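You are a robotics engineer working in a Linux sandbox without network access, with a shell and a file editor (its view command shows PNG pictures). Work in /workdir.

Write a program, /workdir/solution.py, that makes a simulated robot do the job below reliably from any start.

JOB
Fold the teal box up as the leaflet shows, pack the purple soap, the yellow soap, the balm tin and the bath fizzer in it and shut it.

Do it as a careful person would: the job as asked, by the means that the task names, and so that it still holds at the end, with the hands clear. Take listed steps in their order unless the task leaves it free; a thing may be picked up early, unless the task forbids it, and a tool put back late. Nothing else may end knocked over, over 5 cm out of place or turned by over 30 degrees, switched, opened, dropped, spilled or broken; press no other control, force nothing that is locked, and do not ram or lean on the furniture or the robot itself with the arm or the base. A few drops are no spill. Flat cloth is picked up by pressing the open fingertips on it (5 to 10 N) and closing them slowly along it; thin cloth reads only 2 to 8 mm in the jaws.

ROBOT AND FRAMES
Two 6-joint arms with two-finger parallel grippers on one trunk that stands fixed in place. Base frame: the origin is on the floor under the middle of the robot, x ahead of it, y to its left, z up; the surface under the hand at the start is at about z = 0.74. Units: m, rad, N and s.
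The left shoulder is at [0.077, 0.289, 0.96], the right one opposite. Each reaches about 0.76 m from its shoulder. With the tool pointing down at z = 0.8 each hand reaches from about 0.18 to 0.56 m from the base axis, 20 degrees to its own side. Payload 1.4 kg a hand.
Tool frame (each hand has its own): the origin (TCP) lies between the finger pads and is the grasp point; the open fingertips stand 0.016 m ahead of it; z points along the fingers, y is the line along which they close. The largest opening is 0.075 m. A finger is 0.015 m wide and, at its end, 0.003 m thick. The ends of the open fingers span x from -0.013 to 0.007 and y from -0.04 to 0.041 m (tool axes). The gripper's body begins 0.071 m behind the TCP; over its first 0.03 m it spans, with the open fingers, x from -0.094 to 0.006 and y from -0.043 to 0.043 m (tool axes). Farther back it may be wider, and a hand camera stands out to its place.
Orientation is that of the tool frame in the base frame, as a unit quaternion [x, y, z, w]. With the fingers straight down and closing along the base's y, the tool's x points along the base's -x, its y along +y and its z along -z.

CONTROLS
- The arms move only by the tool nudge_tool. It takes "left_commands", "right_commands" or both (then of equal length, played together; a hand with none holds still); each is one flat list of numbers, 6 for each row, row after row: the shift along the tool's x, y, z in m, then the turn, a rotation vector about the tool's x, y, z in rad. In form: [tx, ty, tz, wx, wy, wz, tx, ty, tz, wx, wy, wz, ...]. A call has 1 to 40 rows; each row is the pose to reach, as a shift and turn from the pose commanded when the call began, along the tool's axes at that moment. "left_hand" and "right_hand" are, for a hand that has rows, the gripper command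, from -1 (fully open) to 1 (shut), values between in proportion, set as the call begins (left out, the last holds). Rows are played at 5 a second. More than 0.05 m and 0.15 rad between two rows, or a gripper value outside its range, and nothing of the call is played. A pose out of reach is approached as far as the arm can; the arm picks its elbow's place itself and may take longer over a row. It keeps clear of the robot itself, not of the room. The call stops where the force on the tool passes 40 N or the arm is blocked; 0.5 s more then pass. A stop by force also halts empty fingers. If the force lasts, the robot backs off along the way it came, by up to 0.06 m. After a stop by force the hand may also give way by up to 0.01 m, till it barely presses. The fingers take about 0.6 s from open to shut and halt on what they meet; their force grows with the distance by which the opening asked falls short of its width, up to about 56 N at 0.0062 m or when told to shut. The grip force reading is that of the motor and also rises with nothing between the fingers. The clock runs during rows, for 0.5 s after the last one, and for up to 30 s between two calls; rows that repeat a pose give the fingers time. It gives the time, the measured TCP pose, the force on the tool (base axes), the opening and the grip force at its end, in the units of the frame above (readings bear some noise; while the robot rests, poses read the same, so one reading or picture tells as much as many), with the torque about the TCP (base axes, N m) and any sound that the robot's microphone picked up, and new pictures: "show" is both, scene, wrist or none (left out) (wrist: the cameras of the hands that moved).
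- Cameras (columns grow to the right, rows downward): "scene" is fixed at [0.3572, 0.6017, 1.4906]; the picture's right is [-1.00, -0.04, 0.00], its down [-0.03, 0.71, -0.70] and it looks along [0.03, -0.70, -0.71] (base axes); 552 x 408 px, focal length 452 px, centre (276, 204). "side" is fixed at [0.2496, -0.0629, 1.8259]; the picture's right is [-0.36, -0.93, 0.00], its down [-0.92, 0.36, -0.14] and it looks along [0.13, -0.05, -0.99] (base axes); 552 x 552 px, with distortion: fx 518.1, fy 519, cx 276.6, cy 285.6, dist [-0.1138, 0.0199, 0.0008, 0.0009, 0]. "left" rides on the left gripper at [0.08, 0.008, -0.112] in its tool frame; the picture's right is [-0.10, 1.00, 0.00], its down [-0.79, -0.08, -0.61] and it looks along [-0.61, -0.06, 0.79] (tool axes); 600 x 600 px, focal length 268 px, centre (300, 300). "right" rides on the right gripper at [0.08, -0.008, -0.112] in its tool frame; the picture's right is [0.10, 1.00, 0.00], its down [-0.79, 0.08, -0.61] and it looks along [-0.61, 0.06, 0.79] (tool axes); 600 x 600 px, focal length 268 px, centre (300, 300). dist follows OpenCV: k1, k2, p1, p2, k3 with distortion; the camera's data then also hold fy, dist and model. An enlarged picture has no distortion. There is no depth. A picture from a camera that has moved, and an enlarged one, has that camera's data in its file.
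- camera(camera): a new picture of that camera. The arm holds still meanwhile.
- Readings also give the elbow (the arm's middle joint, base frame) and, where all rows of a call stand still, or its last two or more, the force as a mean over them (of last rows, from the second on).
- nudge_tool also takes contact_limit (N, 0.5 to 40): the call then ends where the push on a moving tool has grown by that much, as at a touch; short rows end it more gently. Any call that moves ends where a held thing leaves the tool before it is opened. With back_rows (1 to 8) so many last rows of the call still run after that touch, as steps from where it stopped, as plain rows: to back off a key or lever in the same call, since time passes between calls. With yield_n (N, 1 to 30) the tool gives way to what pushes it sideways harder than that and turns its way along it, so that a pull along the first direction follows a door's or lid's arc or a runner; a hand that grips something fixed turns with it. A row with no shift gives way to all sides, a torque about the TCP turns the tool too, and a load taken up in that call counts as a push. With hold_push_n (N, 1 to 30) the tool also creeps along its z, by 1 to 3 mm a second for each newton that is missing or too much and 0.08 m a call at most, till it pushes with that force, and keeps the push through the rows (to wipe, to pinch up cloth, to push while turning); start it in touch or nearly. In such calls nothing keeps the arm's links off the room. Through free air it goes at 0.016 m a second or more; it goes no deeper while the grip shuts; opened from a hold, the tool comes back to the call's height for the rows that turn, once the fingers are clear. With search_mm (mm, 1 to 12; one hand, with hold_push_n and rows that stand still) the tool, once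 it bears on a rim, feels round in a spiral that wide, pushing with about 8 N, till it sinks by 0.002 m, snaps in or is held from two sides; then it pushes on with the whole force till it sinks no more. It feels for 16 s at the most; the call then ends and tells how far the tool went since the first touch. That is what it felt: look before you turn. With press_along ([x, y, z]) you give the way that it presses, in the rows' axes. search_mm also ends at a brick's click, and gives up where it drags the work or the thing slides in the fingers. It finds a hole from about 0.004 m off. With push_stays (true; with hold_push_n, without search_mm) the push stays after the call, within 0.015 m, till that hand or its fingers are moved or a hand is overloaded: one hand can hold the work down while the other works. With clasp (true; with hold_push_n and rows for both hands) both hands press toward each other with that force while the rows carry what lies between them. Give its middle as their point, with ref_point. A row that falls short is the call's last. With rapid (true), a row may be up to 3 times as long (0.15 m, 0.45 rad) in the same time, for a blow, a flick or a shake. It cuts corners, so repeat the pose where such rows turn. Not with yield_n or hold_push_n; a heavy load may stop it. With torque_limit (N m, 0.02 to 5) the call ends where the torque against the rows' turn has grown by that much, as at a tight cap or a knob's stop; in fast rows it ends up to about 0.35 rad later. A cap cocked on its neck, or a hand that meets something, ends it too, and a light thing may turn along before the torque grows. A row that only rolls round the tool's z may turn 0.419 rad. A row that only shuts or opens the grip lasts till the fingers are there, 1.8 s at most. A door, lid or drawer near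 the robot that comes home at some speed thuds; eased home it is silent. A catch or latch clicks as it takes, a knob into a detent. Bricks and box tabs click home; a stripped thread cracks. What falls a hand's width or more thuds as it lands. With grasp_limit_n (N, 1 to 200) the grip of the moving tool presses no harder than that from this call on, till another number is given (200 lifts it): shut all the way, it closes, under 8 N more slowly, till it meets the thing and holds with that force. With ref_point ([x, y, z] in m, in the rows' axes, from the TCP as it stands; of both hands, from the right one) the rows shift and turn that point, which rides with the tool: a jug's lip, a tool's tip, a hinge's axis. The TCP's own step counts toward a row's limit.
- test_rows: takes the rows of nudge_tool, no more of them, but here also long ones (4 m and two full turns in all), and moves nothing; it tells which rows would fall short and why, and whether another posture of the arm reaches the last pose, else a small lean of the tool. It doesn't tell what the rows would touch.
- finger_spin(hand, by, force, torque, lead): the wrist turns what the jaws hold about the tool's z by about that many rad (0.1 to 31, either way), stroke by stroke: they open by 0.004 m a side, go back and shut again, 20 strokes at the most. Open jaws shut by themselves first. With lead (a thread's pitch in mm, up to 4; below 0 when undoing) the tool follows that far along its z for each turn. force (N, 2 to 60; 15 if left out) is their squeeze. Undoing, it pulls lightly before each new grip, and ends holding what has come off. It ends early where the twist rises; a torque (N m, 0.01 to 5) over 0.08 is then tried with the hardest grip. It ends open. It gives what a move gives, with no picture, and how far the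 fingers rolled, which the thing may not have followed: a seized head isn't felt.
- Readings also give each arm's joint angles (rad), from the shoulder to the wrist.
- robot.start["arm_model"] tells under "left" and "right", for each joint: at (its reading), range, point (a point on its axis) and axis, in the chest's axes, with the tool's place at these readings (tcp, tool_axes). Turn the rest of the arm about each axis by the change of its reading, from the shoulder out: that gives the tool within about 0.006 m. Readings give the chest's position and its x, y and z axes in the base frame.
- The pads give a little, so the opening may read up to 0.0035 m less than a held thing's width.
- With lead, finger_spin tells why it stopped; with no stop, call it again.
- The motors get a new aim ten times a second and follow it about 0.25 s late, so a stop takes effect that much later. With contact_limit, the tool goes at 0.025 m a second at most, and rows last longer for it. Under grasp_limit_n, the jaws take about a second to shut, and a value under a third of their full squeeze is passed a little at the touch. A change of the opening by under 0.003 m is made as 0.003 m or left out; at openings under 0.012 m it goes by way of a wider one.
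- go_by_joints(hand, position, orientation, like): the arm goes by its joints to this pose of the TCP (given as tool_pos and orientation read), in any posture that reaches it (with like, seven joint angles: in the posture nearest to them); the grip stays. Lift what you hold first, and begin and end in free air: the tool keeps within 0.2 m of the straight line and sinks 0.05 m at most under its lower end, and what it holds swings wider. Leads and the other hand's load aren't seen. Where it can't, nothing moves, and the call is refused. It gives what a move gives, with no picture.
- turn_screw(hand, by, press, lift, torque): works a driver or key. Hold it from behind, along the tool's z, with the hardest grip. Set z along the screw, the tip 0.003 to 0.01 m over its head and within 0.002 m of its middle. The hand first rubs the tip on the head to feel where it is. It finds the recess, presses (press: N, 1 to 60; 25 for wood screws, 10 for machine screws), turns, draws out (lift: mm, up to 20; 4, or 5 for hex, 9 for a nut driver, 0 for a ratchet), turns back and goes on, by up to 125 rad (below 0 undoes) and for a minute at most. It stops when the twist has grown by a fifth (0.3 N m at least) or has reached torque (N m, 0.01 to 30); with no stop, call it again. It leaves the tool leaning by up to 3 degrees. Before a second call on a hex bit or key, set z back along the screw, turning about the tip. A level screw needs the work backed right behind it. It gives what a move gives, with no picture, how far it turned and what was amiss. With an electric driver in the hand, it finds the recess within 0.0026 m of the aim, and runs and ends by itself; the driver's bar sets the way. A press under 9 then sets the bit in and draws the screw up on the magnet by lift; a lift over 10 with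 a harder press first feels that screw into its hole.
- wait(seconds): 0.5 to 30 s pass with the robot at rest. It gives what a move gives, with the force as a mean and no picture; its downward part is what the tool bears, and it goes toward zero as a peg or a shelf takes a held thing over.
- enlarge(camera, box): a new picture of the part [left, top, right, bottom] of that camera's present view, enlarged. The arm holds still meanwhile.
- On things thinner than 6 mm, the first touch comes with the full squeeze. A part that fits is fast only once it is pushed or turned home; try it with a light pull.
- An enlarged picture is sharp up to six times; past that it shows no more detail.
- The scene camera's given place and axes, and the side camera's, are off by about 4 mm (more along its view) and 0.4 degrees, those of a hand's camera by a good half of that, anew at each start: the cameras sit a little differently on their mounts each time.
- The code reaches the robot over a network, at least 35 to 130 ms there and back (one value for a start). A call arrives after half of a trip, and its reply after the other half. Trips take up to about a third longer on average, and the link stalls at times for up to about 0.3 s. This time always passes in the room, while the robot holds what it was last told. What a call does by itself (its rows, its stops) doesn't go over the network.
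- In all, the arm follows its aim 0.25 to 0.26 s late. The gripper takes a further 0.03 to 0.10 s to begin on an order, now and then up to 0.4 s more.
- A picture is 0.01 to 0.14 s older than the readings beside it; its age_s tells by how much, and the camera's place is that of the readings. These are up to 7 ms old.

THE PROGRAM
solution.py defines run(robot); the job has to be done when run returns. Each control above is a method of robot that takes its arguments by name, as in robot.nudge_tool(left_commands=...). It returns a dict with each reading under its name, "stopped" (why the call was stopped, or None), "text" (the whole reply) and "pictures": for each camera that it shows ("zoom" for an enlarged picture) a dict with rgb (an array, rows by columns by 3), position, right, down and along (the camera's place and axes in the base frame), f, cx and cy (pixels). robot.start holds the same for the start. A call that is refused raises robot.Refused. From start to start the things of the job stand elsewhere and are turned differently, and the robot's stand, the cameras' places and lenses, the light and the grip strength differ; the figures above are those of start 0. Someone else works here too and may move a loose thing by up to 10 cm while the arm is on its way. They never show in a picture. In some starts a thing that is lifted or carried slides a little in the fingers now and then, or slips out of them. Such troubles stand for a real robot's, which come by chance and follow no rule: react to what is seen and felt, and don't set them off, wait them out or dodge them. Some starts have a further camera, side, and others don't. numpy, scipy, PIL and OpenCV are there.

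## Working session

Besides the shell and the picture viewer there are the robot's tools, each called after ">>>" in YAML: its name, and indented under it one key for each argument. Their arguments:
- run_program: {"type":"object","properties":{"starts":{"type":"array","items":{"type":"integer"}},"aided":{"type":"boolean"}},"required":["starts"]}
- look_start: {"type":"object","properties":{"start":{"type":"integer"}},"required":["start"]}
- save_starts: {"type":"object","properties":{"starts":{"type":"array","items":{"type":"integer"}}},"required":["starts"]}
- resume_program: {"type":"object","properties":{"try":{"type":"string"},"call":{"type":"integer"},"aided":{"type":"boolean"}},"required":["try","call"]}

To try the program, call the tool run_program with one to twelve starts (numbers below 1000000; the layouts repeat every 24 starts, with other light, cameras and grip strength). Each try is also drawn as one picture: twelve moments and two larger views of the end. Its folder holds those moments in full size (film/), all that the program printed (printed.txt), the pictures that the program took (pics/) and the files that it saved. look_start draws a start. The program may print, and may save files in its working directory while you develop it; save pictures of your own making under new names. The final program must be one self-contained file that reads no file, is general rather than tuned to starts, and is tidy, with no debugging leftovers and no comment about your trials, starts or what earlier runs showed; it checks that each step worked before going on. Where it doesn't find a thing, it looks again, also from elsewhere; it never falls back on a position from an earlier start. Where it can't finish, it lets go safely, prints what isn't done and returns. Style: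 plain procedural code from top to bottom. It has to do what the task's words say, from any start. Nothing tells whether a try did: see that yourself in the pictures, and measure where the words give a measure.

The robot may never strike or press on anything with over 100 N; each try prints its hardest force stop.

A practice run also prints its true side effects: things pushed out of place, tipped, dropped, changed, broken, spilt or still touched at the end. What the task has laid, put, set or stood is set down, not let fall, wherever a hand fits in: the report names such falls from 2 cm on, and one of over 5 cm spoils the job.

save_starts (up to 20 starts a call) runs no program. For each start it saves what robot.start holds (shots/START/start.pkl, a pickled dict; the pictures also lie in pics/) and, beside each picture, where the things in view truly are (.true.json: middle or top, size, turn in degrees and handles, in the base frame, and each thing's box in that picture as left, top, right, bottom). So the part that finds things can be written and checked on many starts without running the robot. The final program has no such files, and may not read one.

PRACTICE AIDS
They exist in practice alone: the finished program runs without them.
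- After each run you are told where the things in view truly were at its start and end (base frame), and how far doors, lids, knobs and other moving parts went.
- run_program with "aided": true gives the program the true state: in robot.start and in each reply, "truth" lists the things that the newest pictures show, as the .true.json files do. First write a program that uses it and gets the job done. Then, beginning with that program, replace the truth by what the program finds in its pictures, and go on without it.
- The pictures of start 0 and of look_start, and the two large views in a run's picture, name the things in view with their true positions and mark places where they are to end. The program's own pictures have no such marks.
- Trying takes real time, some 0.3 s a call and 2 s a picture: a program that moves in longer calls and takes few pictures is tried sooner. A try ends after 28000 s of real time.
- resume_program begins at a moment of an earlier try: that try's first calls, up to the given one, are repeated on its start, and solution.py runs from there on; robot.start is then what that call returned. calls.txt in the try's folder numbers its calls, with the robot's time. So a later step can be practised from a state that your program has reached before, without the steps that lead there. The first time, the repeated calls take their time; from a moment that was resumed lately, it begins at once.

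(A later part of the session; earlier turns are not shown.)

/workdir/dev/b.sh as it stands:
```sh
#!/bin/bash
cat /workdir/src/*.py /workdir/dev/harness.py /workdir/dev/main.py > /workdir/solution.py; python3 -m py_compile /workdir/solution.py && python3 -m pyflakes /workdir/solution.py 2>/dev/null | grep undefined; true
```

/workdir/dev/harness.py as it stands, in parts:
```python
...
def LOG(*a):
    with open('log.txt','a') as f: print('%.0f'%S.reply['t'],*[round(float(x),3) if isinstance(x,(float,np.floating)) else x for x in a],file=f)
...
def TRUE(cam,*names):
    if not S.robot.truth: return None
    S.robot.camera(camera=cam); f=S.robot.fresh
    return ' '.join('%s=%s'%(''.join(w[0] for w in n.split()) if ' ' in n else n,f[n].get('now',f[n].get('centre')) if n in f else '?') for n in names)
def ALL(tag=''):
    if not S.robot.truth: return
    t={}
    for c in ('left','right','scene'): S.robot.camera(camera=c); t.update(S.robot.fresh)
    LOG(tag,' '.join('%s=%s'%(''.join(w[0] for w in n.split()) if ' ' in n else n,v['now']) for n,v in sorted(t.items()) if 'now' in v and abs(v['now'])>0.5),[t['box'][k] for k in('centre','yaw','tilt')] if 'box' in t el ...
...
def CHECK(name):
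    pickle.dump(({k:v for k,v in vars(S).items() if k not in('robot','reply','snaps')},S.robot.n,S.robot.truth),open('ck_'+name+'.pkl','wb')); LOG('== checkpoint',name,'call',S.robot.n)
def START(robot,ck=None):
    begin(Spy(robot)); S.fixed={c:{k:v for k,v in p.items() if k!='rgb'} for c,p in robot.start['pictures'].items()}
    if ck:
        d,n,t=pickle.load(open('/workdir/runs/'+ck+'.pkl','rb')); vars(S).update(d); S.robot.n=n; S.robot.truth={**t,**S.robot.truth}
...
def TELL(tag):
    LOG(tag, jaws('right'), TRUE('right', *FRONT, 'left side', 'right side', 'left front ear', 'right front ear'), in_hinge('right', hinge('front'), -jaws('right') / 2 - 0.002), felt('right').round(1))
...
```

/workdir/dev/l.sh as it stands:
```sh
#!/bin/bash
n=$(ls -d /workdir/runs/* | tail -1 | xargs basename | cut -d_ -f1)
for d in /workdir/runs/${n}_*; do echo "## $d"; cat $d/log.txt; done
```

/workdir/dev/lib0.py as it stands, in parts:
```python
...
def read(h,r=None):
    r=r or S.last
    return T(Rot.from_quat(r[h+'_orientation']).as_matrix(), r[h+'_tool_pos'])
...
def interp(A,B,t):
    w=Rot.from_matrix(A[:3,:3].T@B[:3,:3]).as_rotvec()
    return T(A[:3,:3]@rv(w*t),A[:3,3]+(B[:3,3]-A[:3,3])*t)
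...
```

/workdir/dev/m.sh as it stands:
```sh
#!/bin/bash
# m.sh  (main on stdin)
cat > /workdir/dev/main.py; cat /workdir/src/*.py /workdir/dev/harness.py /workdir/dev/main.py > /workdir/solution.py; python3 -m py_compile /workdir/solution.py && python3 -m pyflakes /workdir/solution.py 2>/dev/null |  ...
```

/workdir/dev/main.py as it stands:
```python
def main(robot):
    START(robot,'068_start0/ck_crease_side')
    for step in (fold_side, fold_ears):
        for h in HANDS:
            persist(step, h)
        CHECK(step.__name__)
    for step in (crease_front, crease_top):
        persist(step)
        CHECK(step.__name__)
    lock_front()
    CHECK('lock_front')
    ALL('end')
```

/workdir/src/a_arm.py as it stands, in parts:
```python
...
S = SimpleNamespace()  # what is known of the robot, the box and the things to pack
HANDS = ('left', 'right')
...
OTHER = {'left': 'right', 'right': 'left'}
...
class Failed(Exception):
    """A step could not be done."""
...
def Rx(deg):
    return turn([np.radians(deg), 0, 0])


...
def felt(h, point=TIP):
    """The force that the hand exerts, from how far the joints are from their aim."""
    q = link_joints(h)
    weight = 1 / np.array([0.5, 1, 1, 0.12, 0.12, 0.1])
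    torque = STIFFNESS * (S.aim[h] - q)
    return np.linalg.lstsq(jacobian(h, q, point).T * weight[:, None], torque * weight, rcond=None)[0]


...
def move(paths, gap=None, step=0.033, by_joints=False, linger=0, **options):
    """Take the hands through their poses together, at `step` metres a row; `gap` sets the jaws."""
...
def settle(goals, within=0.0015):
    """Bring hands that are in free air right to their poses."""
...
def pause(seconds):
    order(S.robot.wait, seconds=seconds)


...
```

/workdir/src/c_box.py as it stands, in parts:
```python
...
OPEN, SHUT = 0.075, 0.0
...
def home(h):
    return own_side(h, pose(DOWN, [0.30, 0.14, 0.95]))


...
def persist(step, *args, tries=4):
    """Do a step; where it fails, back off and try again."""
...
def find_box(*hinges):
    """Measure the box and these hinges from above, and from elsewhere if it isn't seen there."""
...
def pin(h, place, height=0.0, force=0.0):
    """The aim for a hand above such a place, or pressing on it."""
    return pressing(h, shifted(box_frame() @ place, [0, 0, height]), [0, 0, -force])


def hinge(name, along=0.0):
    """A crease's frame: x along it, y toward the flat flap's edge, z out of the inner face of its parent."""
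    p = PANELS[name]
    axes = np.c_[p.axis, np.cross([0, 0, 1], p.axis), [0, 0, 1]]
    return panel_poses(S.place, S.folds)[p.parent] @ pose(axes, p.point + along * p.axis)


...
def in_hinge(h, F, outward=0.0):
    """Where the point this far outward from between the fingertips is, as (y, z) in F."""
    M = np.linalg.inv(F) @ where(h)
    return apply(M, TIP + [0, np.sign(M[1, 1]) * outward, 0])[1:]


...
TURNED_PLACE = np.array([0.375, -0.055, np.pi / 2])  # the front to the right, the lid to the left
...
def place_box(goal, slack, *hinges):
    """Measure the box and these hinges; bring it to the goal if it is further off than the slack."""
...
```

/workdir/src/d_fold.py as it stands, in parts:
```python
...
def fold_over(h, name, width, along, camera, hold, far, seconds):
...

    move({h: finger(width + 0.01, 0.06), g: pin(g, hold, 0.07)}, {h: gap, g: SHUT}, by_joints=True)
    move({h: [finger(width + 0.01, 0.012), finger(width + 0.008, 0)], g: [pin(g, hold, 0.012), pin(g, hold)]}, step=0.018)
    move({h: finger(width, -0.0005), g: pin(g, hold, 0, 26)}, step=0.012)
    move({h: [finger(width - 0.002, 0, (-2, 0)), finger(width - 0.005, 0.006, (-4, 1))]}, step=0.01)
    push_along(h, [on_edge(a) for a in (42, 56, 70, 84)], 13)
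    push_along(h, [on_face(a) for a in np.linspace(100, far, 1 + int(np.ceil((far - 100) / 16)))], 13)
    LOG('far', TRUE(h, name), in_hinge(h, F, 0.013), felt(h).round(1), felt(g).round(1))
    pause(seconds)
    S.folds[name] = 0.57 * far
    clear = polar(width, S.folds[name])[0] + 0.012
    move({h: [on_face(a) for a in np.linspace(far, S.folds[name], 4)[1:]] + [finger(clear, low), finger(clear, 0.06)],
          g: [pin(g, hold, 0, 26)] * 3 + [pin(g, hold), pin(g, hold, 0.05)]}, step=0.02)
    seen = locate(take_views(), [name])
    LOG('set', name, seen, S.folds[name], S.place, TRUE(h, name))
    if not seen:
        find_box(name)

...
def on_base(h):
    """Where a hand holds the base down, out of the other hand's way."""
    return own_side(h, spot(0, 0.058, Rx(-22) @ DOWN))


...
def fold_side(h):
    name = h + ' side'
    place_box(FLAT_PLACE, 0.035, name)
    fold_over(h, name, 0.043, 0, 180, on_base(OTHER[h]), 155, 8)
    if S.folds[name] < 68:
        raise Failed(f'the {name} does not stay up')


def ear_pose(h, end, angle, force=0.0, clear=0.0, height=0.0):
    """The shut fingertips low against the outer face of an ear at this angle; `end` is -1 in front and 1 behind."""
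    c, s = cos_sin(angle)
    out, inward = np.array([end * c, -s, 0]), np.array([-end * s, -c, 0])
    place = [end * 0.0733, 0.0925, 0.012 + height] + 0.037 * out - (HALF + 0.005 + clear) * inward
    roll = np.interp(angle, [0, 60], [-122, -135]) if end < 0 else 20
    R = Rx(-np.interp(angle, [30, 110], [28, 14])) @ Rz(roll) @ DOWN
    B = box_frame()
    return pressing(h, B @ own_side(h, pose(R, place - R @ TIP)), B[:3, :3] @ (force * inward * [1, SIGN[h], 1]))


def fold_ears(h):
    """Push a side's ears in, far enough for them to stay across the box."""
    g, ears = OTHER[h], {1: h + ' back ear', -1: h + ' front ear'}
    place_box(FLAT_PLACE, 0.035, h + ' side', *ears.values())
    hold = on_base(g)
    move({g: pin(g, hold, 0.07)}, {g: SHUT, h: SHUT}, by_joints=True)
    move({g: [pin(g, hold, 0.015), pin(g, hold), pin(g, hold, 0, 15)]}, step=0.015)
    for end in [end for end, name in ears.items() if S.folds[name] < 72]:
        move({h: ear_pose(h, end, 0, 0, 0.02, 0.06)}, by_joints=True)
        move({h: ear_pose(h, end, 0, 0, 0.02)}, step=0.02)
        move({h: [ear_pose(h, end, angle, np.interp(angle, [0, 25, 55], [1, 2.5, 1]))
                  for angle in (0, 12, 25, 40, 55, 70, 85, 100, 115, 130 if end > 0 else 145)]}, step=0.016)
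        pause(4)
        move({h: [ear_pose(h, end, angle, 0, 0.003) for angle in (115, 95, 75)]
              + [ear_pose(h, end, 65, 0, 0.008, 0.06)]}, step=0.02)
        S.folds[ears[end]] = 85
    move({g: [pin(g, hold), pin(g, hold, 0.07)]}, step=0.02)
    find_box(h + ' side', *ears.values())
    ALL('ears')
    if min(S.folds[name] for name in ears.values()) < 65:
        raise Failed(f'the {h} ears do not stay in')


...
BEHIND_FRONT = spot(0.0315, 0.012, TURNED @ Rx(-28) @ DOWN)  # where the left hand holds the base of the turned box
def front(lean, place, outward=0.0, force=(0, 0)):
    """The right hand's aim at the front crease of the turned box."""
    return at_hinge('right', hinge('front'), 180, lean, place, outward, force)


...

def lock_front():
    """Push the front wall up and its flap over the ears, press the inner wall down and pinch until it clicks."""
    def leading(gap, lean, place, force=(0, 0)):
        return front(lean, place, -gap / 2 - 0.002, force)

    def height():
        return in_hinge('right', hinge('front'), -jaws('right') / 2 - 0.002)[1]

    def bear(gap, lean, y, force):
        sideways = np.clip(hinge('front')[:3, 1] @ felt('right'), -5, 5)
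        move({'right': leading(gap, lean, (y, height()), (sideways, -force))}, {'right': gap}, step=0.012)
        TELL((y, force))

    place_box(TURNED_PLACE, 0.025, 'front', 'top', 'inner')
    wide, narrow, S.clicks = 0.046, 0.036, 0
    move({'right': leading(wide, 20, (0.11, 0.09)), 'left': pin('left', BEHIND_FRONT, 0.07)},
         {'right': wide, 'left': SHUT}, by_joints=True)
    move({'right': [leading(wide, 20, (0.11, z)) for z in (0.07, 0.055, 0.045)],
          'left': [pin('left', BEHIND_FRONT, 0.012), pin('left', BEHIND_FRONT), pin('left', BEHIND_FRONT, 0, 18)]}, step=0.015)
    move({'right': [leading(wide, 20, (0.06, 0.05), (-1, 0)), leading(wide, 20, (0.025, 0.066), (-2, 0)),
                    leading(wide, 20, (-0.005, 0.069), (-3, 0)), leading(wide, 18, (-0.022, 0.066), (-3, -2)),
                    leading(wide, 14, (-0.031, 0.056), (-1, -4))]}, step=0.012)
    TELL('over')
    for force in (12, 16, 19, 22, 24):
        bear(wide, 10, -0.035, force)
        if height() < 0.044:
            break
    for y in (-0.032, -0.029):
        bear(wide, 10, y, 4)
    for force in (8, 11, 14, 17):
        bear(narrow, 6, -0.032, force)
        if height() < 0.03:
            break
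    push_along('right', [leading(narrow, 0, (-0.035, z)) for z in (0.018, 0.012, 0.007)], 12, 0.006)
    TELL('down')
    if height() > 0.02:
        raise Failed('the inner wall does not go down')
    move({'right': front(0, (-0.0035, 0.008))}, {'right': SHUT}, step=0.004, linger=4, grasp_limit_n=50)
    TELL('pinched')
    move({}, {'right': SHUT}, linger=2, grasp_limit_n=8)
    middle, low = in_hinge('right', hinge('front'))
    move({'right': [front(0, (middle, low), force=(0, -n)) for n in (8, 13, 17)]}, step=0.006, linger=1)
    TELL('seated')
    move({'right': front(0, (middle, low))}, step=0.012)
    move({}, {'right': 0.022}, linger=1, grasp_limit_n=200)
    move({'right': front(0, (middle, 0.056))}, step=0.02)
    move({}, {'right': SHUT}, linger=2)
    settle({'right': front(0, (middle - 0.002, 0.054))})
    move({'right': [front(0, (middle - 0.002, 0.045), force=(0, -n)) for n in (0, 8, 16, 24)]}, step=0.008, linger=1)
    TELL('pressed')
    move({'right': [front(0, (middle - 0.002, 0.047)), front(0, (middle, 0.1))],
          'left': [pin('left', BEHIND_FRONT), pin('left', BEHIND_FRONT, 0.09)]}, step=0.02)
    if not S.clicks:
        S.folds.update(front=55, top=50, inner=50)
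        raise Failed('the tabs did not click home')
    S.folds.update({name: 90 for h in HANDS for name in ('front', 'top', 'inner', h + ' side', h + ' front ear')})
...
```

```bash
cd /workdir && sed -i "s/on_base(OTHER\[h\]), 155, 8)/on_base(OTHER[h]), 145, 8)/" src/d_fold.py && python3 - <<'EOF'
import re
s=open('src/d_fold.py').read()
i=s.index('def lock_front():')
s=s[:i]+'''def lock_front():
    """Push the front wall up and its flap over the ears, pinch the inner wall down and press it home."""
    def leading(gap, lean, place, force=(0, 0)):
        return front(lean, place, -gap / 2 - 0.002, force)

    place_box(TURNED_PLACE, 0.025, 'front', 'top', 'inner')
    wide, S.clicks = 0.046, 0
    move({'right': leading(wide, 20, (0.11, 0.09)), 'left': pin('left', BEHIND_FRONT, 0.07)},
         {'right': wide, 'left': SHUT}, by_joints=True)
    move({'right': [leading(wide, 20, (0.11, z)) for z in (0.07, 0.055, 0.045)],
          'left': [pin('left', BEHIND_FRONT, 0.012), pin('left', BEHIND_FRONT), pin('left', BEHIND_FRONT, 0, 18)]}, step=0.015)
    move({'right': [leading(wide, 20, (0.06, 0.05), (-1, 0)), leading(wide, 20, (0.025, 0.062), (-2, 0)),
                    leading(wide, 20, (-0.003, 0.064), (-3, 0)), leading(wide, 18, (-0.018, 0.061), (-3, -2)),
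                    leading(wide, 14, (-0.026, 0.054), (-1, -4))]}, step=0.012)
    TELL('over')
    move({'right': [leading(wide, 10, (-0.029, 0.048), (0, -10)), leading(wide, 6, (-0.029, 0.04), (0, -13))]}, step=0.008)
    TELL('bent')
    for gap, z, force in ((0.034, 0.034, 11), (0.028, 0.029, 8), (0.022, 0.025, 5), (0.016, 0.022, 3)):
        move({'right': front(0, (0.0015, z), gap / 2, (0, -force))}, {'right': gap}, step=0.006, linger=1)
        TELL(gap)
    move({'right': front(0, (-0.0035, 0.02))}, {'right': SHUT}, step=0.004, linger=3, grasp_limit_n=40)
    TELL('pinched')
    CHECK('pinched')
    move({}, {'right': SHUT}, linger=2, grasp_limit_n=10)
    TELL('eased')
    middle, low = in_hinge('right', hinge('front'))
    for n in (10, 15, 20):
        move({'right': front(0, (middle, low), force=(0, -n))}, step=0.006, linger=1)
        TELL(('seat', n, S.reply['right_finger_force']))
    move({'right': front(0, in_hinge('right', hinge('front')))}, step=0.012)
    move({}, {'right': 0.022}, linger=1, grasp_limit_n=200)
    move({'right': front(0, (middle, 0.056))}, step=0.02)
    TELL('free')
    move({}, {'right': SHUT}, linger=2)
    settle({'right': front(0, (middle - 0.002, 0.054))})
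    for n in (0, 8, 16, 24):
        move({'right': front(0, (middle - 0.002, 0.045), force=(0, -n))}, step=0.008, linger=1)
        TELL(('press', n))
    move({'right': [front(0, (middle - 0.002, 0.047)), front(0, (middle, 0.1))],
          'left': [pin('left', BEHIND_FRONT), pin('left', BEHIND_FRONT, 0.09)]}, step=0.02)
    if not S.clicks:
        S.folds.update(front=55, top=50, inner=50)
        raise Failed('the tabs did not click home')
    S.folds.update({name: 90 for h in HANDS for name in ('front', 'top', 'inner', h + ' side', h + ' front ear')})
    find_box('front')
    if S.folds['front'] < 78:
        raise Failed('the front wall does not stay up')
'''
open('src/d_fold.py','w').write(s)
EOF
dev/m.sh <<'EOF'
def main(robot):
    START(robot,'068_start1/ck_crease_top')
    lock_front()
    CHECK('lock_front')
    ALL('end')
EOF
```

```text
(no output)
```

>>> resume_program:
  try: "068_start1"
  call: 272
  aided: true

```text
start 1: the program ran to its end; ended at 466 s after 43 calls; force stops 0; side effects: none; picture: runs/070_start1/film.png
truly, at the start (base frame, m): teal box middle [0.417, 0.082, 0.741], turned -86.0 degrees; purple soap middle [0.517, 0.274, 0.751], turned 9.0 degrees; teal box inside top [0.418, 0.082, 0.743], turned -86.0 degrees; yellow soap middle [0.409, -0.383, 0.751], turned 153.0 degrees; balm tin middle [0.338, 0.294, 0.75], turned -80.0 degrees; bath fizzer middle [0.62, -0.145, 0.752], turned -24.0 degrees; teal box left front ear middle [0.309, 0.188, 0.741], turned to -0.0 degrees (shut 90.0, open 0.0); teal box left side middle [0.409, 0.194, 0.741], turned to 0.0 degrees (shut 90.0, open 0.0); teal box front wall middle [0.319, 0.075, 0.741], turned to -0.0 degrees (shut 90.0, open 0.0); teal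 box wall top middle [0.294, 0.074, 0.741], turned to -0.0 degrees (shut 90.0, open 0.0); teal box inner wall middle [0.269, 0.072, 0.741], turned to 0.0 degrees (shut 90.0, open 0.0); teal box left back ear middle [0.507, 0.2, 0.741], turned to 0.0 degrees (shut 90.0, open 0.0); teal box right front ear middle [0.324, -0.038, 0.741], turned to -0.0 degrees (shut 90.0, open 0.0); teal box back wall middle [0.515, 0.088, 0.741], turned to -0.0 degrees (shut 90.0, open 0.0); teal box right side middle [0.424, -0.031, 0.741], turned to 0.0 degrees (shut 90.0, open 0.0); teal box left lid wing middle [0.604, 0.197, 0.741], turned to 0.0 degrees (shut 90.0, open 0.0)
truly, at the end (base frame, m): teal box middle [0.377, -0.043, 0.742], turned 1.0 degrees; purple soap middle [0.389, 0.44, 0.751], turned 1.0 degrees; teal box inside top [0.377, -0.041, 0.743], turned 1.0 degrees; yellow soap middle [0.409, -0.383, 0.751], turned 153.0 degrees; balm tin middle [0.291, 0.441, 0.75], turned -46.0 degrees; bath fizzer middle [0.286, -0.368, 0.752], turned -147.0 degrees; teal box inner wall middle [0.379, -0.136, 0.801], turned to 8.9 degrees (shut 90.0, open 0.0); teal box wall top middle [0.379, -0.145, 0.779], turned to 52.1 degrees (shut 90.0, open 0.0); teal box front wall middle [0.379, -0.133, 0.759], turned to 51.9 degrees (shut 90.0, open 0.0); teal box right front ear middle [0.447, -0.115, 0.768], turned to 88.7 degrees (shut 90.0, open 0.0); teal box left back ear middle [0.304, 0.032, 0.767], turned to 83.6 degrees (shut 90.0, open 0.0); teal box left front ear middle [0.31, -0.119, 0.767], turned to 87.3 degrees (shut 90.0, open 0.0); teal box right back ear middle [0.446, 0.036, 0.767], turned to 82.2 degrees (shut 90.0, open 0.0); teal box left side middle [0.282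, -0.045, 0.763], turned to 80.0 degrees (shut 90.0, open 0.0); teal box back wall middle [0.374, 0.056, 0.742], turned to -0.0 degrees (shut 90.0, open 0.0); teal box right side middle [0.472, -0.04, 0.763], turned to 79.6 degrees (shut 90.0, open 0.0)
truly, parts that move: teal box left front ear turns from 90 (shut) to 0 (open) degrees: -0 at the start, -1.3 to 152 on the way, 87.3 at the end; teal box left side turns from 90 (shut) to 0 (open) degrees: 0 at the start, 0 to 134.9 on the way, 80 at the end; teal box front wall turns from 90 (shut) to 0 (open) degrees: -0 at the start, -0 to 93 on the way, 51.9 at the end; teal box wall top turns from 90 (shut) to 0 (open) degrees: -0 at the start, -0 to 92.1 on the way, 52.1 at the end; teal box inner wall turns from 90 (shut) to 0 (open) degrees: 0 at the start, 0 to 22.7 on the way, 8.9 at the end; teal box left back ear turns from 90 (shut) to 0 (open) degrees: 0 at the start, -1.3 to 145.1 on the way, 83.6 at the end; teal box right front ear turns from 90 (shut) to 0 (open) degrees: -0 at the start, -0.4 to 153.4 on the way, 88.7 at the end; teal box back wall turns from 90 (shut) to 0 (open) degrees: -0 at the start, -1.1 to 0.3 on the way, -0 at the end
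```

```bash
cd /workdir && dev/l.sh | cut -c1-190
```

```text
## /workdir/runs/070_start1
425 found [ 0.3809 -0.0582  1.5917] {'front': 23, 'top': 20, 'inner': 3}
435 over 0.046 fw=93.0 wt=47.0 iw=10.3 ls=78.1 rs=79.4 lfe=103.8 rfe=105.6 [-0.0265  0.0575] [ 0.2  0.9 -6. ]
438 bent 0.046 fw=92.4 wt=61.0 iw=22.6 ls=82.7 rs=82.8 lfe=109.2 rfe=109.0 [-0.0301  0.0445] [  1.   -0.8 -16.5]
440 0.034 0.034 fw=91.5 wt=73.2 iw=22.7 ls=88.0 rs=88.0 lfe=109.5 rfe=109.7 [-0.0314  0.0395] [  0.8   1.6 -14.3]
441 0.028 0.028 fw=91.4 wt=74.9 iw=21.4 ls=88.3 rs=88.4 lfe=109.0 rfe=109.2 [-0.0306  0.0394] [  1.2   0.9 -13.1]
442 0.022 0.024 fw=91.3 wt=75.6 iw=20.8 ls=88.5 rs=88.5 lfe=109.0 rfe=108.5 [-0.0268  0.0396] [  1.    0.5 -11.7]
443 0.016 0.017 fw=91.2 wt=77.3 iw=16.6 ls=87.9 rs=87.9 lfe=106.5 rfe=106.6 [-0.0208  0.0411] [  0.9   0.5 -11.8]
445 pinched 0.0 fw=88.9 wt=76.9 iw=11.2 ls=86.2 rs=86.0 lfe=98.3 rfe=101.6 [-0.0108  0.0429] [  1.1   0.3 -10.8]
445 == checkpoint pinched call 291
446 eased 0.0 fw=88.9 wt=76.9 iw=11.2 ls=86.2 rs=86.0 lfe=98.3 rfe=101.6 [-0.0108  0.0429] [  1.1   0.3 -10.8]
448 ('seat', 10, 23.3) 0.0 fw=88.0 wt=76.9 iw=11.2 ls=86.0 rs=85.8 lfe=97.0 rfe=100.3 [-0.0107  0.0433] [  0.5   0.3 -10.5]
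449 ('seat', 15, 23.1) 0.0 fw=88.5 wt=82.0 iw=11.2 ls=87.5 rs=87.5 lfe=97.5 rfe=100.9 [-0.0112  0.0413] [  0.5   0.1 -14.4]
450 ('seat', 20, 23.2) 0.0 fw=88.5 wt=86.7 iw=10.8 ls=88.9 rs=89.2 lfe=97.5 rfe=100.9 [-0.0112  0.0399] [  0.6   0.1 -18.7]
454 free 0.022 fw=83.4 wt=58.4 iw=10.5 ls=80.8 rs=80.8 lfe=89.0 rfe=89.6 [-0.0165  0.0554] [-0.2  1.   0.1]
458 ('press', 0) 0.0 fw=74.9 wt=68.9 iw=12.3 ls=80.1 rs=79.6 lfe=87.4 rfe=88.7 [-0.0125  0.0527] [ 0.5  0.5 -3.7]
460 ('press', 8) 0.0 fw=73.6 wt=77.6 iw=16.3 ls=83.7 rs=83.3 lfe=89.0 rfe=90.7 [-0.0131  0.0469] [ 0.4  0.1 -8.8]
462 ('press', 16) 0.0 fw=71.8 wt=92.1 iw=17.7 ls=90.1 rs=90.1 lfe=88.5 rfe=90.5 [-0.0136  0.0395] [  0.5  -0.3 -13.5]
463 ('press', 24) 0.0 fw=71.8 wt=92.0 iw=18.0 ls=90.1 rs=90.2 lfe=88.5 rfe=90.5 [-0.013   0.0382] [  0.7  -0.1 -21.1]
466 Traceback (most recent call last):
  File "solution.py", line 1466, in run
    try: main(robot)
         ~~~~^^^^^^^
  File "solution.py", line 1498, in main
    lock_front()
    ~~~~~~~~~~^^
  File "solution.py", line 1106, in lock_front
    raise Failed('the tabs did not click home')
<run_path>.Failed: the tabs did not click home
```

```bash
cd /workdir && python3 - <<'EOF'
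s=open('src/d_fold.py').read()
i=s.index("    move({'right': [leading(wide, 20, (0.06, 0.05), (-1, 0))")
j=s.index("    for gap, z, force in ((0.034")
s=s[:i]+'''    move({'right': [leading(wide, 20, (0.06, 0.05), (-1, 0)), leading(wide, 20, (0.025, 0.066), (-2, 0)),
                    leading(wide, 20, (-0.005, 0.069), (-3, 0)), leading(wide, 18, (-0.022, 0.066), (-3, -2)),
                    leading(wide, 14, (-0.031, 0.056), (-1, -4))]}, step=0.012)
    TELL('over')
    move({'right': [leading(wide, 10, (-0.033, 0.05), (0, -11)), leading(wide, 8, (-0.032, 0.04), (1, -16))]}, step=0.008, linger=2)
    TELL('bent')
    move({'right': leading(wide, 8, (-0.028, 0.042), (0, -3))}, step=0.01, linger=2)
    TELL('eased')
    move({'right': [leading(0.036, 4, (-0.033, 0.04), (0, -n)) for n in (8, 16)]}, {'right': 0.036}, step=0.008, linger=2)
    TELL('bent')
'''+s[j:]
s=s.replace("((0.034, 0.034, 11), (0.028, 0.029, 8),","((0.029, 0.029, 8),")
open('src/d_fold.py','w').write(s)
EOF
dev/b.sh
```

```text
(no output)
```

>>> resume_program:
  try: "068_start1"
  call: 272
  aided: true

```text
start 1: the program ran to its end; ended at 471 s after 45 calls; force stops 0; side effects: none; picture: runs/071_start1/film.png
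truly, at the start (base frame, m): teal box middle [0.417, 0.082, 0.741], turned -86.0 degrees; purple soap middle [0.517, 0.274, 0.751], turned 9.0 degrees; teal box inside top [0.418, 0.082, 0.743], turned -86.0 degrees; yellow soap middle [0.409, -0.383, 0.751], turned 153.0 degrees; balm tin middle [0.338, 0.294, 0.75], turned -80.0 degrees; bath fizzer middle [0.62, -0.145, 0.752], turned -24.0 degrees; teal box left front ear middle [0.309, 0.188, 0.741], turned to -0.0 degrees (shut 90.0, open 0.0); teal box left side middle [0.409, 0.194, 0.741], turned to 0.0 degrees (shut 90.0, open 0.0); teal box front wall middle [0.319, 0.075, 0.741], turned to -0.0 degrees (shut 90.0, open 0.0); teal box wall top middle [0.294, 0.074, 0.741], turned to -0.0 degrees (shut 90.0, open 0.0); teal box inner wall middle [0.269, 0.072, 0.741], turned to 0.0 degrees (shut 90.0, open 0.0); teal box left back ear middle [0.507, 0.2, 0.741], turned to 0.0 degrees (shut 90.0, open 0.0); teal box right front ear middle [0.324, -0.038, 0.741], turned to -0.0 degrees (shut 90.0, open 0.0); teal box back wall middle [0.515, 0.088, 0.741], turned to -0.0 degrees (shut 90.0, open 0.0); teal box right side middle [0.424, -0.031, 0.741], turned to 0.0 degrees (shut 90.0, open 0.0); teal box left lid wing middle [0.604, 0.197, 0.741], turned to 0.0 degrees (shut 90.0, open 0.0)
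truly, at the end (base frame, m): teal box middle [0.378, -0.056, 0.742], turned 1.0 degrees; purple soap middle [0.389, 0.44, 0.751], turned 1.0 degrees; teal box inside top [0.378, -0.054, 0.743], turned 1.0 degrees; yellow soap middle [0.409, -0.383, 0.751], turned 153.0 degrees; balm tin middle [0.291, 0.441, 0.75], turned -46.0 degrees; bath fizzer middle [0.286, -0.368, 0.752], turned -147.0 degrees; teal box inner wall middle [0.38, -0.145, 0.791], turned to 71.7 degrees (shut 90.0, open 0.0); teal box wall top middle [0.381, -0.162, 0.777], turned to 27.6 degrees (shut 90.0, open 0.0); teal box front wall middle [0.38, -0.147, 0.758], turned to 47.6 degrees (shut 90.0, open 0.0); teal box left back ear middle [0.305, 0.019, 0.767], turned to 83.6 degrees (shut 90.0, open 0.0); teal box right front ear middle [0.449, -0.128, 0.768], turned to 88.7 degrees (shut 90.0, open 0.0); teal box left front ear middle [0.311, -0.132, 0.767], turned to 87.4 degrees (shut 90.0, open 0.0); teal box right back ear middle [0.448, 0.023, 0.767], turned to 82.2 degrees (shut 90.0, open 0.0); teal box back wall middle [0.376, 0.043, 0.742], turned to 0.0 degrees (shut 90.0, open 0.0); teal box left side middle [0.283, -0.058, 0.763], turned to 80.0 degrees (shut 90.0, open 0.0); teal box right side middle [0.474, -0.053, 0.763], turned to 79.6 degrees (shut 90.0, open 0.0)
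truly, parts that move: teal box left front ear turns from 90 (shut) to 0 (open) degrees: -0 at the start, -0 to 99.9 on the way, 87.4 at the end; teal box left side turns from 90 (shut) to 0 (open) degrees: 0 at the start, 0 to 90 on the way, 80 at the end; teal box front wall turns from 90 (shut) to 0 (open) degrees: -0 at the start, -0 to 92.3 on the way, 47.6 at the end; teal box wall top turns from 90 (shut) to 0 (open) degrees: -0 at the start, -0 to 55.9 on the way, 27.6 at the end; teal box inner wall turns from 90 (shut) to 0 (open) degrees: 0 at the start, 0 to 122.8 on the way, 71.7 at the end; teal box left back ear turns from 90 (shut) to 0 (open) degrees: 0 at the start, 0 to 83.6 on the way, 83.6 at the end; teal box right front ear turns from 90 (shut) to 0 (open) degrees: -0 at the start, -0 to 101.3 on the way, 88.7 at the end; teal box back wall turns from 90 (shut) to 0 (open) degrees: -0 at the start, -0 to -0 on the way, 0 at the end
```

```bash
cd /workdir && dev/l.sh | cut -c1-190
```

```text
## /workdir/runs/071_start1
425 found [ 0.3807 -0.0585  1.5919] {'front': 23, 'top': 20, 'inner': 4}
435 over 0.046 fw=92.3 wt=41.8 iw=14.6 ls=78.3 rs=79.4 lfe=99.9 rfe=101.3 [-0.0302  0.0613] [ 0.5  1.7 -7.5]
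438 bent 0.046 fw=90.9 wt=30.0 iw=89.1 ls=81.7 rs=81.7 lfe=93.1 rfe=93.1 [-0.0292  0.0325] [  0.2  -2.7 -14.1]
440 eased 0.046 fw=86.5 wt=33.7 iw=74.6 ls=80.5 rs=80.5 lfe=88.8 rfe=88.8 [-0.0284  0.0417] [ 0.2 -0.4 -3. ]
443 bent 0.036 fw=90.9 wt=32.9 iw=90.8 ls=82.4 rs=82.4 lfe=93.0 rfe=93.0 [-0.0284  0.0311] [  0.2  -1.1 -12.9]
444 0.029 0.029 fw=90.8 wt=34.8 iw=94.4 ls=83.3 rs=83.3 lfe=92.8 rfe=92.8 [-0.0309  0.0275] [ 0.6  0.1 -7.7]
446 0.022 0.023 fw=90.7 wt=33.7 iw=103.7 ls=83.9 rs=83.9 lfe=92.0 rfe=92.0 [-0.0247  0.0275] [ 0.7  0.2 -6.4]
447 0.016 0.019 fw=89.8 wt=35.6 iw=110.7 ls=84.7 rs=84.7 lfe=90.3 rfe=90.3 [-0.0195  0.0277] [ 0.6 -0.1 -5.9]
449 pinched 0.012 fw=90.3 wt=42.0 iw=122.6 ls=86.4 rs=86.4 lfe=89.8 rfe=89.8 [-0.0128  0.0281] [ 0.5 -0.2 -4.1]
449 == checkpoint pinched call 293
450 eased 0.011 fw=90.5 wt=42.6 iw=122.5 ls=86.8 rs=86.8 lfe=89.9 rfe=89.9 [-0.0126  0.0279] [ 0.4 -0.2 -4. ]
452 ('seat', 10, 12.8) 0.011 fw=90.5 wt=43.2 iw=122.8 ls=86.9 rs=86.9 lfe=89.9 rfe=89.9 [-0.0131  0.0266] [ 0.3 -0.4 -9.6]
453 ('seat', 15, 9.5) 0.011 fw=90.6 wt=46.5 iw=122.6 ls=87.1 rs=87.1 lfe=89.9 rfe=89.9 [-0.0125  0.0253] [  0.5  -0.2 -14. ]
454 ('seat', 20, 8.6) 0.011 fw=90.6 wt=54.3 iw=121.8 ls=87.3 rs=87.3 lfe=89.9 rfe=89.9 [-0.0119  0.0137] [  0.3  -0.7 -13.6]
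459 free 0.022 fw=59.2 wt=28.4 iw=75.4 ls=80.0 rs=79.6 lfe=87.4 rfe=88.3 [-0.0176  0.0555] [ 0.3 -0.2 -0.1]
464 ('press', 0) 0.0 fw=48.1 wt=30.3 iw=84.3 ls=80.0 rs=79.6 lfe=87.6 rfe=88.5 [-0.0117  0.0502] [ 0.5 -0.2 -2.4]
465 ('press', 8) 0.0 fw=48.4 wt=30.3 iw=84.6 ls=80.2 rs=79.9 lfe=88.1 rfe=89.1 [-0.0113  0.0484] [ 0.7 -0.1 -9.6]
467 ('press', 16) 0.0 fw=47.3 wt=32.0 iw=93.4 ls=89.9 rs=89.8 lfe=91.6 rfe=93.1 [-0.0123  0.0406] [  0.6  -0.6 -13.8]
468 ('press', 24) 0.0 fw=47.3 wt=32.0 iw=93.5 ls=90.0 rs=89.8 lfe=92.4 rfe=93.8 [-0.0123  0.0392] [  0.9  -0.5 -21.2]
471 Traceback (most recent call last):
  File "solution.py", line 1470, in run
    try: main(robot)
         ~~~~^^^^^^^
  File "solution.py", line 1502, in main
    lock_front()
    ~~~~~~~~~~^^
  File "solution.py", line 1110, in lock_front
    raise Failed('the tabs did not click home')
<run_path>.Failed: the tabs did not click home
```

```bash
cd /workdir && sed -n 1,60p src/b_see.py | grep -n -A32 "PANELS" | head -60; python3 - <<'EOF'
s=open('/workdir/src/d_fold.py').read()
s=s.replace("    pause(seconds)\n    S.folds[name] = 0.57","    for part in np.diff([*range(0, seconds, 30), seconds]):\n        pause(int(part))\n    S.folds[name] = 0.57")
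s=s.replace("on_base(OTHER[h]), 145, 8)","on_base(OTHER[h]), 145, 30 if h == 'left' else 90)")
s=s.replace("R = Rx(-np.interp(angle, [30, 110], [28, 14]))","R = Rx(-np.interp(angle, [30, 120], [28, -8]))")
s=s.replace("        pause(4)\n","        LOG('ear', TRUE(h, ears[end], h + ' side'), felt(h).round(1))\n        pause(4)\n")
open('/workdir/src/d_fold.py','w').write(s)
EOF
dev/m.sh <<'EOF'
def main(robot):
    START(robot,'068_start0/ck_crease_side')
    for step in (fold_side, fold_ears):
        for h in HANDS:
            persist(step, h)
        CHECK(step.__name__)
    ALL('end')
EOF
```

```text
52:PANELS = blank()
53-
54-
55-def box_frame(place=None):
56-    x, y, yaw = S.place if place is None else place
57-    return pose(turn([0, 0, yaw]), [x, y, TABLE + HALF])
58-
59-
60-def panel_poses(place, folds):
```

>>> resume_program:
  try: "068_start0"
  call: 134
  aided: true

```text
start 0: the program ran to its end; ended at 453 s after 95 calls; force stops 0; side effects: none; picture: runs/072_start0/film.png
truly, at the start (base frame, m): teal box middle [0.394, 0.01, 0.741], turned -111.0 degrees; purple soap middle [0.426, 0.179, 0.751], turned 137.0 degrees; teal box inside top [0.396, 0.009, 0.743], turned -111.0 degrees; yellow soap middle [0.253, -0.265, 0.751], turned -175.0 degrees; balm tin middle [0.245, 0.231, 0.75], turned 130.0 degrees; bath fizzer middle [0.486, -0.266, 0.752], turned 159.0 degrees; teal box left front ear middle [0.34, 0.151, 0.741], turned to -0.0 degrees (shut 90.0, open 0.0); teal box wall top middle [0.279, 0.054, 0.741], turned to -0.0 degrees (shut 90.0, open 0.0); teal box front wall middle [0.302, 0.045, 0.741], turned to -0.0 degrees (shut 90.0, open 0.0); teal box inner wall middle [0.256, 0.062, 0.741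], turned to 0.0 degrees (shut 90.0, open 0.0); teal box left side middle [0.434, 0.116, 0.741], turned to 0.0 degrees (shut 90.0, open 0.0); teal box right side middle [0.354, -0.096, 0.741], turned to 0.0 degrees (shut 90.0, open 0.0); teal box right front ear middle [0.26, -0.06, 0.741], turned to -0.0 degrees (shut 90.0, open 0.0); teal box right back ear middle [0.445, -0.13, 0.741], turned to 0.0 degrees (shut 90.0, open 0.0); teal box left back ear middle [0.525, 0.081, 0.741], turned to 0.0 degrees (shut 90.0, open 0.0); teal box back wall middle [0.486, -0.025, 0.741], turned to -0.0 degrees (shut 90.0, open 0.0)
truly, at the end (base frame, m): teal box middle [0.414, 0.053, 0.742], turned -94.0 degrees; purple soap middle [0.395, 0.436, 0.751], turned -179.0 degrees; teal box inside top [0.416, 0.053, 0.743], turned -94.0 degrees; yellow soap middle [0.388, -0.374, 0.751], turned -180.0 degrees; balm tin middle [0.297, 0.437, 0.75], turned -137.0 degrees; bath fizzer middle [0.282, -0.374, 0.752], turned 56.0 degrees; teal box left front ear middle [0.344, 0.128, 0.768], turned to 84.9 degrees (shut 90.0, open 0.0); teal box wall top middle [0.291, 0.061, 0.742], turned to 0.0 degrees (shut 90.0, open 0.0); teal box left side middle [0.421, 0.149, 0.763], turned to 77.3 degrees (shut 90.0, open 0.0); teal box front wall middle [0.316, 0.06, 0.742], turned to 0.0 degrees (shut 90.0, open 0.0); teal box inner wall middle [0.267, 0.063, 0.742], turned to -0.0 degrees (shut 90.0, open 0.0); teal box right front ear middle [0.336, -0.012, 0.769], turned to 88.4 degrees (shut 90.0, open 0.0); teal box right side middle [0.408, -0.043, 0.763], turned to 77.0 degrees (shut 90.0, open 0.0); teal box left back ear middle [0.498, 0.121, 0.768], turned to 77.1 degrees (shut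 90.0, open 0.0); teal box right back ear middle [0.485, -0.025, 0.768], turned to 83.2 degrees (shut 90.0, open 0.0); teal box back wall middle [0.512, 0.046, 0.742], turned to 0.0 degrees (shut 90.0, open 0.0)
truly, parts that move: teal box left front ear turns from 90 (shut) to 0 (open) degrees: -0 at the start, -3.1 to 147.1 on the way, 84.9 at the end; teal box wall top turns from 90 (shut) to 0 (open) degrees: -0 at the start, -0 to -0 on the way, 0 at the end; teal box front wall turns from 90 (shut) to 0 (open) degrees: -0 at the start, -0 to 0.1 on the way, 0 at the end; teal box inner wall turns from 90 (shut) to 0 (open) degrees: 0 at the start, 0 to 0 on the way, -0 at the end; teal box left side turns from 90 (shut) to 0 (open) degrees: 0 at the start, 0 to 135.8 on the way, 77.3 at the end; teal box right side turns from 90 (shut) to 0 (open) degrees: 0 at the start, 0 to 135.7 on the way, 77 at the end; teal box right front ear turns from 90 (shut) to 0 (open) degrees: -0 at the start, -2.7 to 152.8 on the way, 88.4 at the end; teal box right back ear turns from 90 (shut) to 0 (open) degrees: 0 at the start, -2.7 to 145.8 on the way, 83.2 at the end
```

```bash
cd /workdir && dev/l.sh | cut -c1-190
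```

```text
## /workdir/runs/072_start0
186 found [ 0.4125  0.0528 -0.0508] {'left side': 12}
201 far ls=135.5 [-0.0236  0.0251] [ 3.  -4.6 -4.2] [  0.   -1.3 -23.8]
235 set left side True 81.201 [ 0.4108  0.0486 -0.0679] ls=80.9
238 found [ 0.4119  0.0541 -0.0596] {'right side': 13}
253 far rs=135.6 [-0.0287  0.0248] [ 1.3  2.2 -5. ] [ -0.3  -0.2 -24.3]
348 set right side True 82.99 [ 0.4094  0.0543 -0.0619] rs=80.8
348 == checkpoint fold_side call 178
351 found [ 0.4124  0.0542 -0.0601] {'left side': 84, 'left back ear': 0, 'left front ear': -1}
364 ear lbe=134.2 ls=79.9 [-0.   0.2  0.8]
384 ear lfe=147.0 ls=77.3 [1.4 0.2 0.1]
400 found [ 0.4127  0.0542 -0.0658] {'left side': 81, 'left back ear': 79, 'left front ear': 74}
400 ears lbe=77.1 lfe=84.9 ls=77.3 rbe=-1.2 rfe=-1.2 rs=80.7 [[0.415, 0.053, 0.742], -94.0, 0]
402 found [ 0.4125  0.0544 -0.0659] {'right side': 83, 'right back ear': -1, 'right front ear': -1}
410 !!LIMIT right joint 3 8.4 call 210 fold_ears
415 ear rbe=140.9 rs=77.2 [-3.5 -1.8  4.4]
420 !!LIMIT right joint 3 8.4 call 213 fold_ears
423 !!LIMIT right joint 3 3.6 call 214 fold_ears
436 ear rfe=152.8 rs=77.1 [ 0.4 -0.7 -0.5]
451 found [ 0.4126  0.0551 -0.0662] {'right side': 79, 'right back ear': 85, 'right front ear': 87}
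451 ears lbe=77.1 lfe=84.9 ls=77.3 rbe=83.2 rfe=88.4 rs=77.0 [[0.414, 0.053, 0.742], -94.0, 0]
451 == checkpoint fold_ears call 226
451 end lbe=77.1 lfe=84.9 ls=77.3 rbe=83.2 rfe=88.4 rs=77.0 [[0.414, 0.053, 0.742], -94.0, 0]
```

```bash
cd /workdir && python3 - <<'EOF'
s=open('/workdir/src/d_fold.py').read()
s=s.replace("    for part in np.diff([*range(0, seconds, 30), seconds]):\n        pause(int(part))\n","    pause(seconds)\n")
s=s.replace("145, 30 if h == 'left' else 90)","142, 8)")
s=s.replace("R = Rx(-np.interp(angle, [30, 120], [28, -8]))","R = Rx(-np.interp(angle, [30, 110], [28, 14]))")
s=s.replace("        LOG('ear', TRUE(h, ears[end], h + ' side'), felt(h).round(1))\n","")
i=s.index("    wide, S.clicks = 0.046, 0")
j=s.index("    move({'right': front(0, (-0.0035, 0.02))}")
s=s[:i]+'''    narrow, wide, S.clicks = 0.016, 0.042, 0
    move({'right': leading(narrow, 20, (0.11, 0.09)), 'left': pin('left', BEHIND_FRONT, 0.07)},
         {'right': narrow, 'left': SHUT}, by_joints=True)
    move({'right': [leading(narrow, 20, (0.11, z)) for z in (0.07, 0.055, 0.045)],
          'left': [pin('left', BEHIND_FRONT, 0.012), pin('left', BEHIND_FRONT), pin('left', BEHIND_FRONT, 0, 18)]}, step=0.015)
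    move({'right': [leading(narrow, 20, place, force) for place, force in (
        ((0.06, 0.05), (-1, 0)), ((0.025, 0.067), (-2, 0)), ((-0.005, 0.07), (-3, 0)), ((-0.022, 0.067), (-3, -2)),
        ((-0.032, 0.057), (-1, -5)))]}, step=0.012)
    TELL('over')
    for lean, z, force in ((16, 0.051, 14), (8, 0.046, 20), (3, 0.044, 22)):
        move({'right': leading(narrow, lean, (-0.035, z), (0, -force))}, step=0.008, linger=1)
        TELL(('iron', lean))
    move({'right': leading(narrow, -5, (-0.033, 0.044), (1, -5))}, step=0.008, linger=1)
    TELL('eased')
    for gap in (0.029, wide):
        move({'right': leading(gap, -5, (-0.035, 0.044), (0, -5))}, {'right': gap}, step=0.008, linger=1)
    TELL('spread')
    move({'right': leading(wide, 0, (-0.036, 0.04), (0, -15))}, step=0.006, linger=2)
    TELL('bent')
    for gap, z, force in ((0.034, 0.03, 8), (0.027, 0.025, 6), (0.02, 0.02, 4)):
        move({'right': front(0, (0.0015, z), gap / 2, (0, -force))}, {'right': gap}, step=0.006, linger=1)
        TELL(gap)
'''+s[j:]
s=s.replace("front(0, (-0.0035, 0.02))","front(0, (-0.0035, 0.017))")
open('/workdir/src/d_fold.py','w').write(s)
EOF
dev/m.sh <<'EOF'
def main(robot):
    START(robot,'068_start1/ck_crease_top')
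    lock_front()
    CHECK('lock_front')
    ALL('end')
EOF
```

```text
(no output)
```

>>> resume_program:
  try: "068_start1"
  call: 272
  aided: true

```text
start 1: the program ran to its end; ended at 452 s after 25 calls; force stops 0; side effects: gift box is still touched; gift box front is still touched; gift box inner is still touched; picture: runs/073_start1/film.png
truly, at the start (base frame, m): teal box middle [0.417, 0.082, 0.741], turned -86.0 degrees; purple soap middle [0.517, 0.274, 0.751], turned 9.0 degrees; teal box inside top [0.418, 0.082, 0.743], turned -86.0 degrees; yellow soap middle [0.409, -0.383, 0.751], turned 153.0 degrees; balm tin middle [0.338, 0.294, 0.75], turned -80.0 degrees; bath fizzer middle [0.62, -0.145, 0.752], turned -24.0 degrees; teal box left front ear middle [0.309, 0.188, 0.741], turned to -0.0 degrees (shut 90.0, open 0.0); teal box left side middle [0.409, 0.194, 0.741], turned to 0.0 degrees (shut 90.0, open 0.0); teal box front wall middle [0.319, 0.075, 0.741], turned to -0.0 degrees (shut 90.0, open 0.0); teal box wall top middle [0.294, 0.074, 0.741], turned to -0.0 degrees (shut 90.0, open 0.0); teal box inner wall middle [0.269, 0.072, 0.741], turned to 0.0 degrees (shut 90.0, open 0.0); teal box left back ear middle [0.507, 0.2, 0.741], turned to 0.0 degrees (shut 90.0, open 0.0); teal box right front ear middle [0.324, -0.038, 0.741], turned to -0.0 degrees (shut 90.0, open 0.0); teal box back wall middle [0.515, 0.088, 0.741], turned to -0.0 degrees (shut 90.0, open 0.0); teal box right side middle [0.424, -0.031, 0.741], turned to 0.0 degrees (shut 90.0, open 0.0); teal box left lid wing middle [0.604, 0.197, 0.741], turned to 0.0 degrees (shut 90.0, open 0.0)
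truly, at the end (base frame, m): teal box middle [0.378, -0.056, 0.742], turned 1.0 degrees; purple soap middle [0.389, 0.44, 0.751], turned 1.0 degrees; teal box inside top [0.378, -0.054, 0.743], turned 1.0 degrees; yellow soap middle [0.409, -0.383, 0.751], turned 153.0 degrees; balm tin middle [0.291, 0.441, 0.75], turned -46.0 degrees; bath fizzer middle [0.286, -0.368, 0.752], turned -147.0 degrees; teal box wall top middle [0.38, -0.13, 0.787], turned to 55.4 degrees (shut 90.0, open 0.0); teal box inner wall middle [0.38, -0.119, 0.769], turned to 102.0 degrees (shut 90.0, open 0.0); teal box front wall middle [0.38, -0.133, 0.763], turned to 89.1 degrees (shut 90.0, open 0.0); teal box back wall middle [0.376, 0.042, 0.741], turned to 0.0 degrees (shut 90.0, open 0.0); teal box right front ear middle [0.445, -0.128, 0.765], turned to 90.0 degrees (shut 90.0, open 0.0); teal box left back ear middle [0.308, 0.018, 0.764], turned to 83.6 degrees (shut 90.0, open 0.0); teal box left front ear middle [0.314, -0.131, 0.765], turned to 90.0 degrees (shut 90.0, open 0.0); teal box right back ear middle [0.445, 0.022, 0.764], turned to 82.2 degrees (shut 90.0, open 0.0); teal box left side middle [0.285, -0.058, 0.763], turned to 86.5 degrees (shut 90.0, open 0.0); teal box right side middle [0.471, -0.054, 0.763], turned to 86.5 degrees (shut 90.0, open 0.0)
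truly, parts that move: teal box left front ear turns from 90 (shut) to 0 (open) degrees: -0 at the start, -0 to 101.1 on the way, 90 at the end; teal box left side turns from 90 (shut) to 0 (open) degrees: 0 at the start, 0 to 86.5 on the way, 86.5 at the end; teal box front wall turns from 90 (shut) to 0 (open) degrees: -0 at the start, -0 to 92.2 on the way, 89.1 at the end; teal box wall top turns from 90 (shut) to 0 (open) degrees: -0 at the start, -0 to 56.9 on the way, 55.4 at the end; teal box inner wall turns from 90 (shut) to 0 (open) degrees: 0 at the start, 0 to 102 on the way, 102 at the end; teal box left back ear turns from 90 (shut) to 0 (open) degrees: 0 at the start, 0 to 83.6 on the way, 83.6 at the end; teal box right front ear turns from 90 (shut) to 0 (open) degrees: -0 at the start, -0 to 102 on the way, 90 at the end; teal box back wall turns from 90 (shut) to 0 (open) degrees: -0 at the start, -0 to -0 on the way, 0 at the end
```

```bash
cd /workdir && dev/l.sh | cut -c1-190
```

```text
## /workdir/runs/073_start1
425 found [ 0.3808 -0.0585  1.5919] {'front': 23, 'top': 20, 'inner': 4}
435 over 0.016 fw=92.2 wt=41.7 iw=15.7 ls=78.4 rs=79.4 lfe=99.8 rfe=101.2 [-0.0302  0.0604] [ 0.3  1.7 -7.3]
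437 ('iron', 16) 0.016 fw=92.1 wt=43.9 iw=28.4 ls=79.6 rs=79.6 lfe=99.9 rfe=100.5 [-0.0325  0.052 ] [  0.6   0.4 -15.6]
439 ('iron', 8) 0.015 fw=91.9 wt=47.9 iw=33.2 ls=80.8 rs=80.7 lfe=100.2 rfe=101.2 [-0.0336  0.047 ] [  1.1  -0.1 -21.4]
441 ('iron', 3) 0.015 fw=91.6 wt=56.9 iw=33.1 ls=83.0 rs=83.0 lfe=101.1 rfe=102.0 [-0.0346  0.0432] [  1.2  -0.5 -22.4]
443 eased 0.016 fw=87.4 wt=53.0 iw=27.3 ls=81.5 rs=80.9 lfe=93.1 rfe=93.6 [-0.0302  0.0517] [ 0.4 -0.7 -8.3]
445 spread 0.042 fw=90.8 wt=56.6 iw=34.7 ls=82.9 rs=82.9 lfe=99.0 rfe=98.5 [-0.0363  0.0447] [ 0.3 -0.6 -5.2]
447 bent 0.042 fw=90.7 wt=53.4 iw=81.4 ls=85.1 rs=85.1 lfe=93.5 rfe=93.5 [-0.032   0.0213] [-0.3 -1.7 -6.8]
449 0.034 0.034 fw=87.8 wt=55.1 iw=83.1 ls=85.4 rs=85.3 lfe=89.9 rfe=89.9 [-0.0337  0.019 ] [-0.  -0.1 -2.7]
450 0.027 0.027 fw=90.6 wt=55.1 iw=90.1 ls=86.0 rs=86.0 lfe=92.7 rfe=92.7 [-0.0271  0.0187] [ 0.1  0.  -2.8]
450 !!STOP 297 stopped in row 2 (right hand): the held thing left the tool; the commanded pose is now the measured one []
452 Traceback (most recent call last):
  File "solution.py", line 1474, in run
    try: main(robot)
         ~~~~^^^^^^^
  File "solution.py", line 1506, in main
    lock_front()
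    ~~~~~~~~~~^^
  File "solution.py", line 1090, in lock_front
    move({'right': front(0, (0.0015, z), gap / 2, (0, -force))}, {'right': gap}, step=0.006, linger=1)
    ~~~~^^^^^^^^^^^^^^^^^^^^^^^^^^^^^^^^^^^^^^^^^^^^^^^^^^^^^^^^^^^^^^^^^^^^^^^^^^^^^^^^^^^^^^^^^^^^^^
  File "solution.py", line 225, in move
    play_rows({h: r + r[-1:] * linger for h, r in rows.items()}, gap, options)
    ~~~~~~~~~^^^^^^^^^^^^^^^^^^^^^^^^^^^^^^^^^^^^^^^^^^^^^^^^^^^^^^^^^^^^^^^^^
  File "solution.py", line 1485, in play_rows
    _play(rows, gap, options)
    ~~~~~^^^^^^^^^^^^^^^^^^^^
  File "solution.py", line 207, in play_rows
    raise Failed('a move was cut short')
<run_path>.Failed: a move was cut short
```

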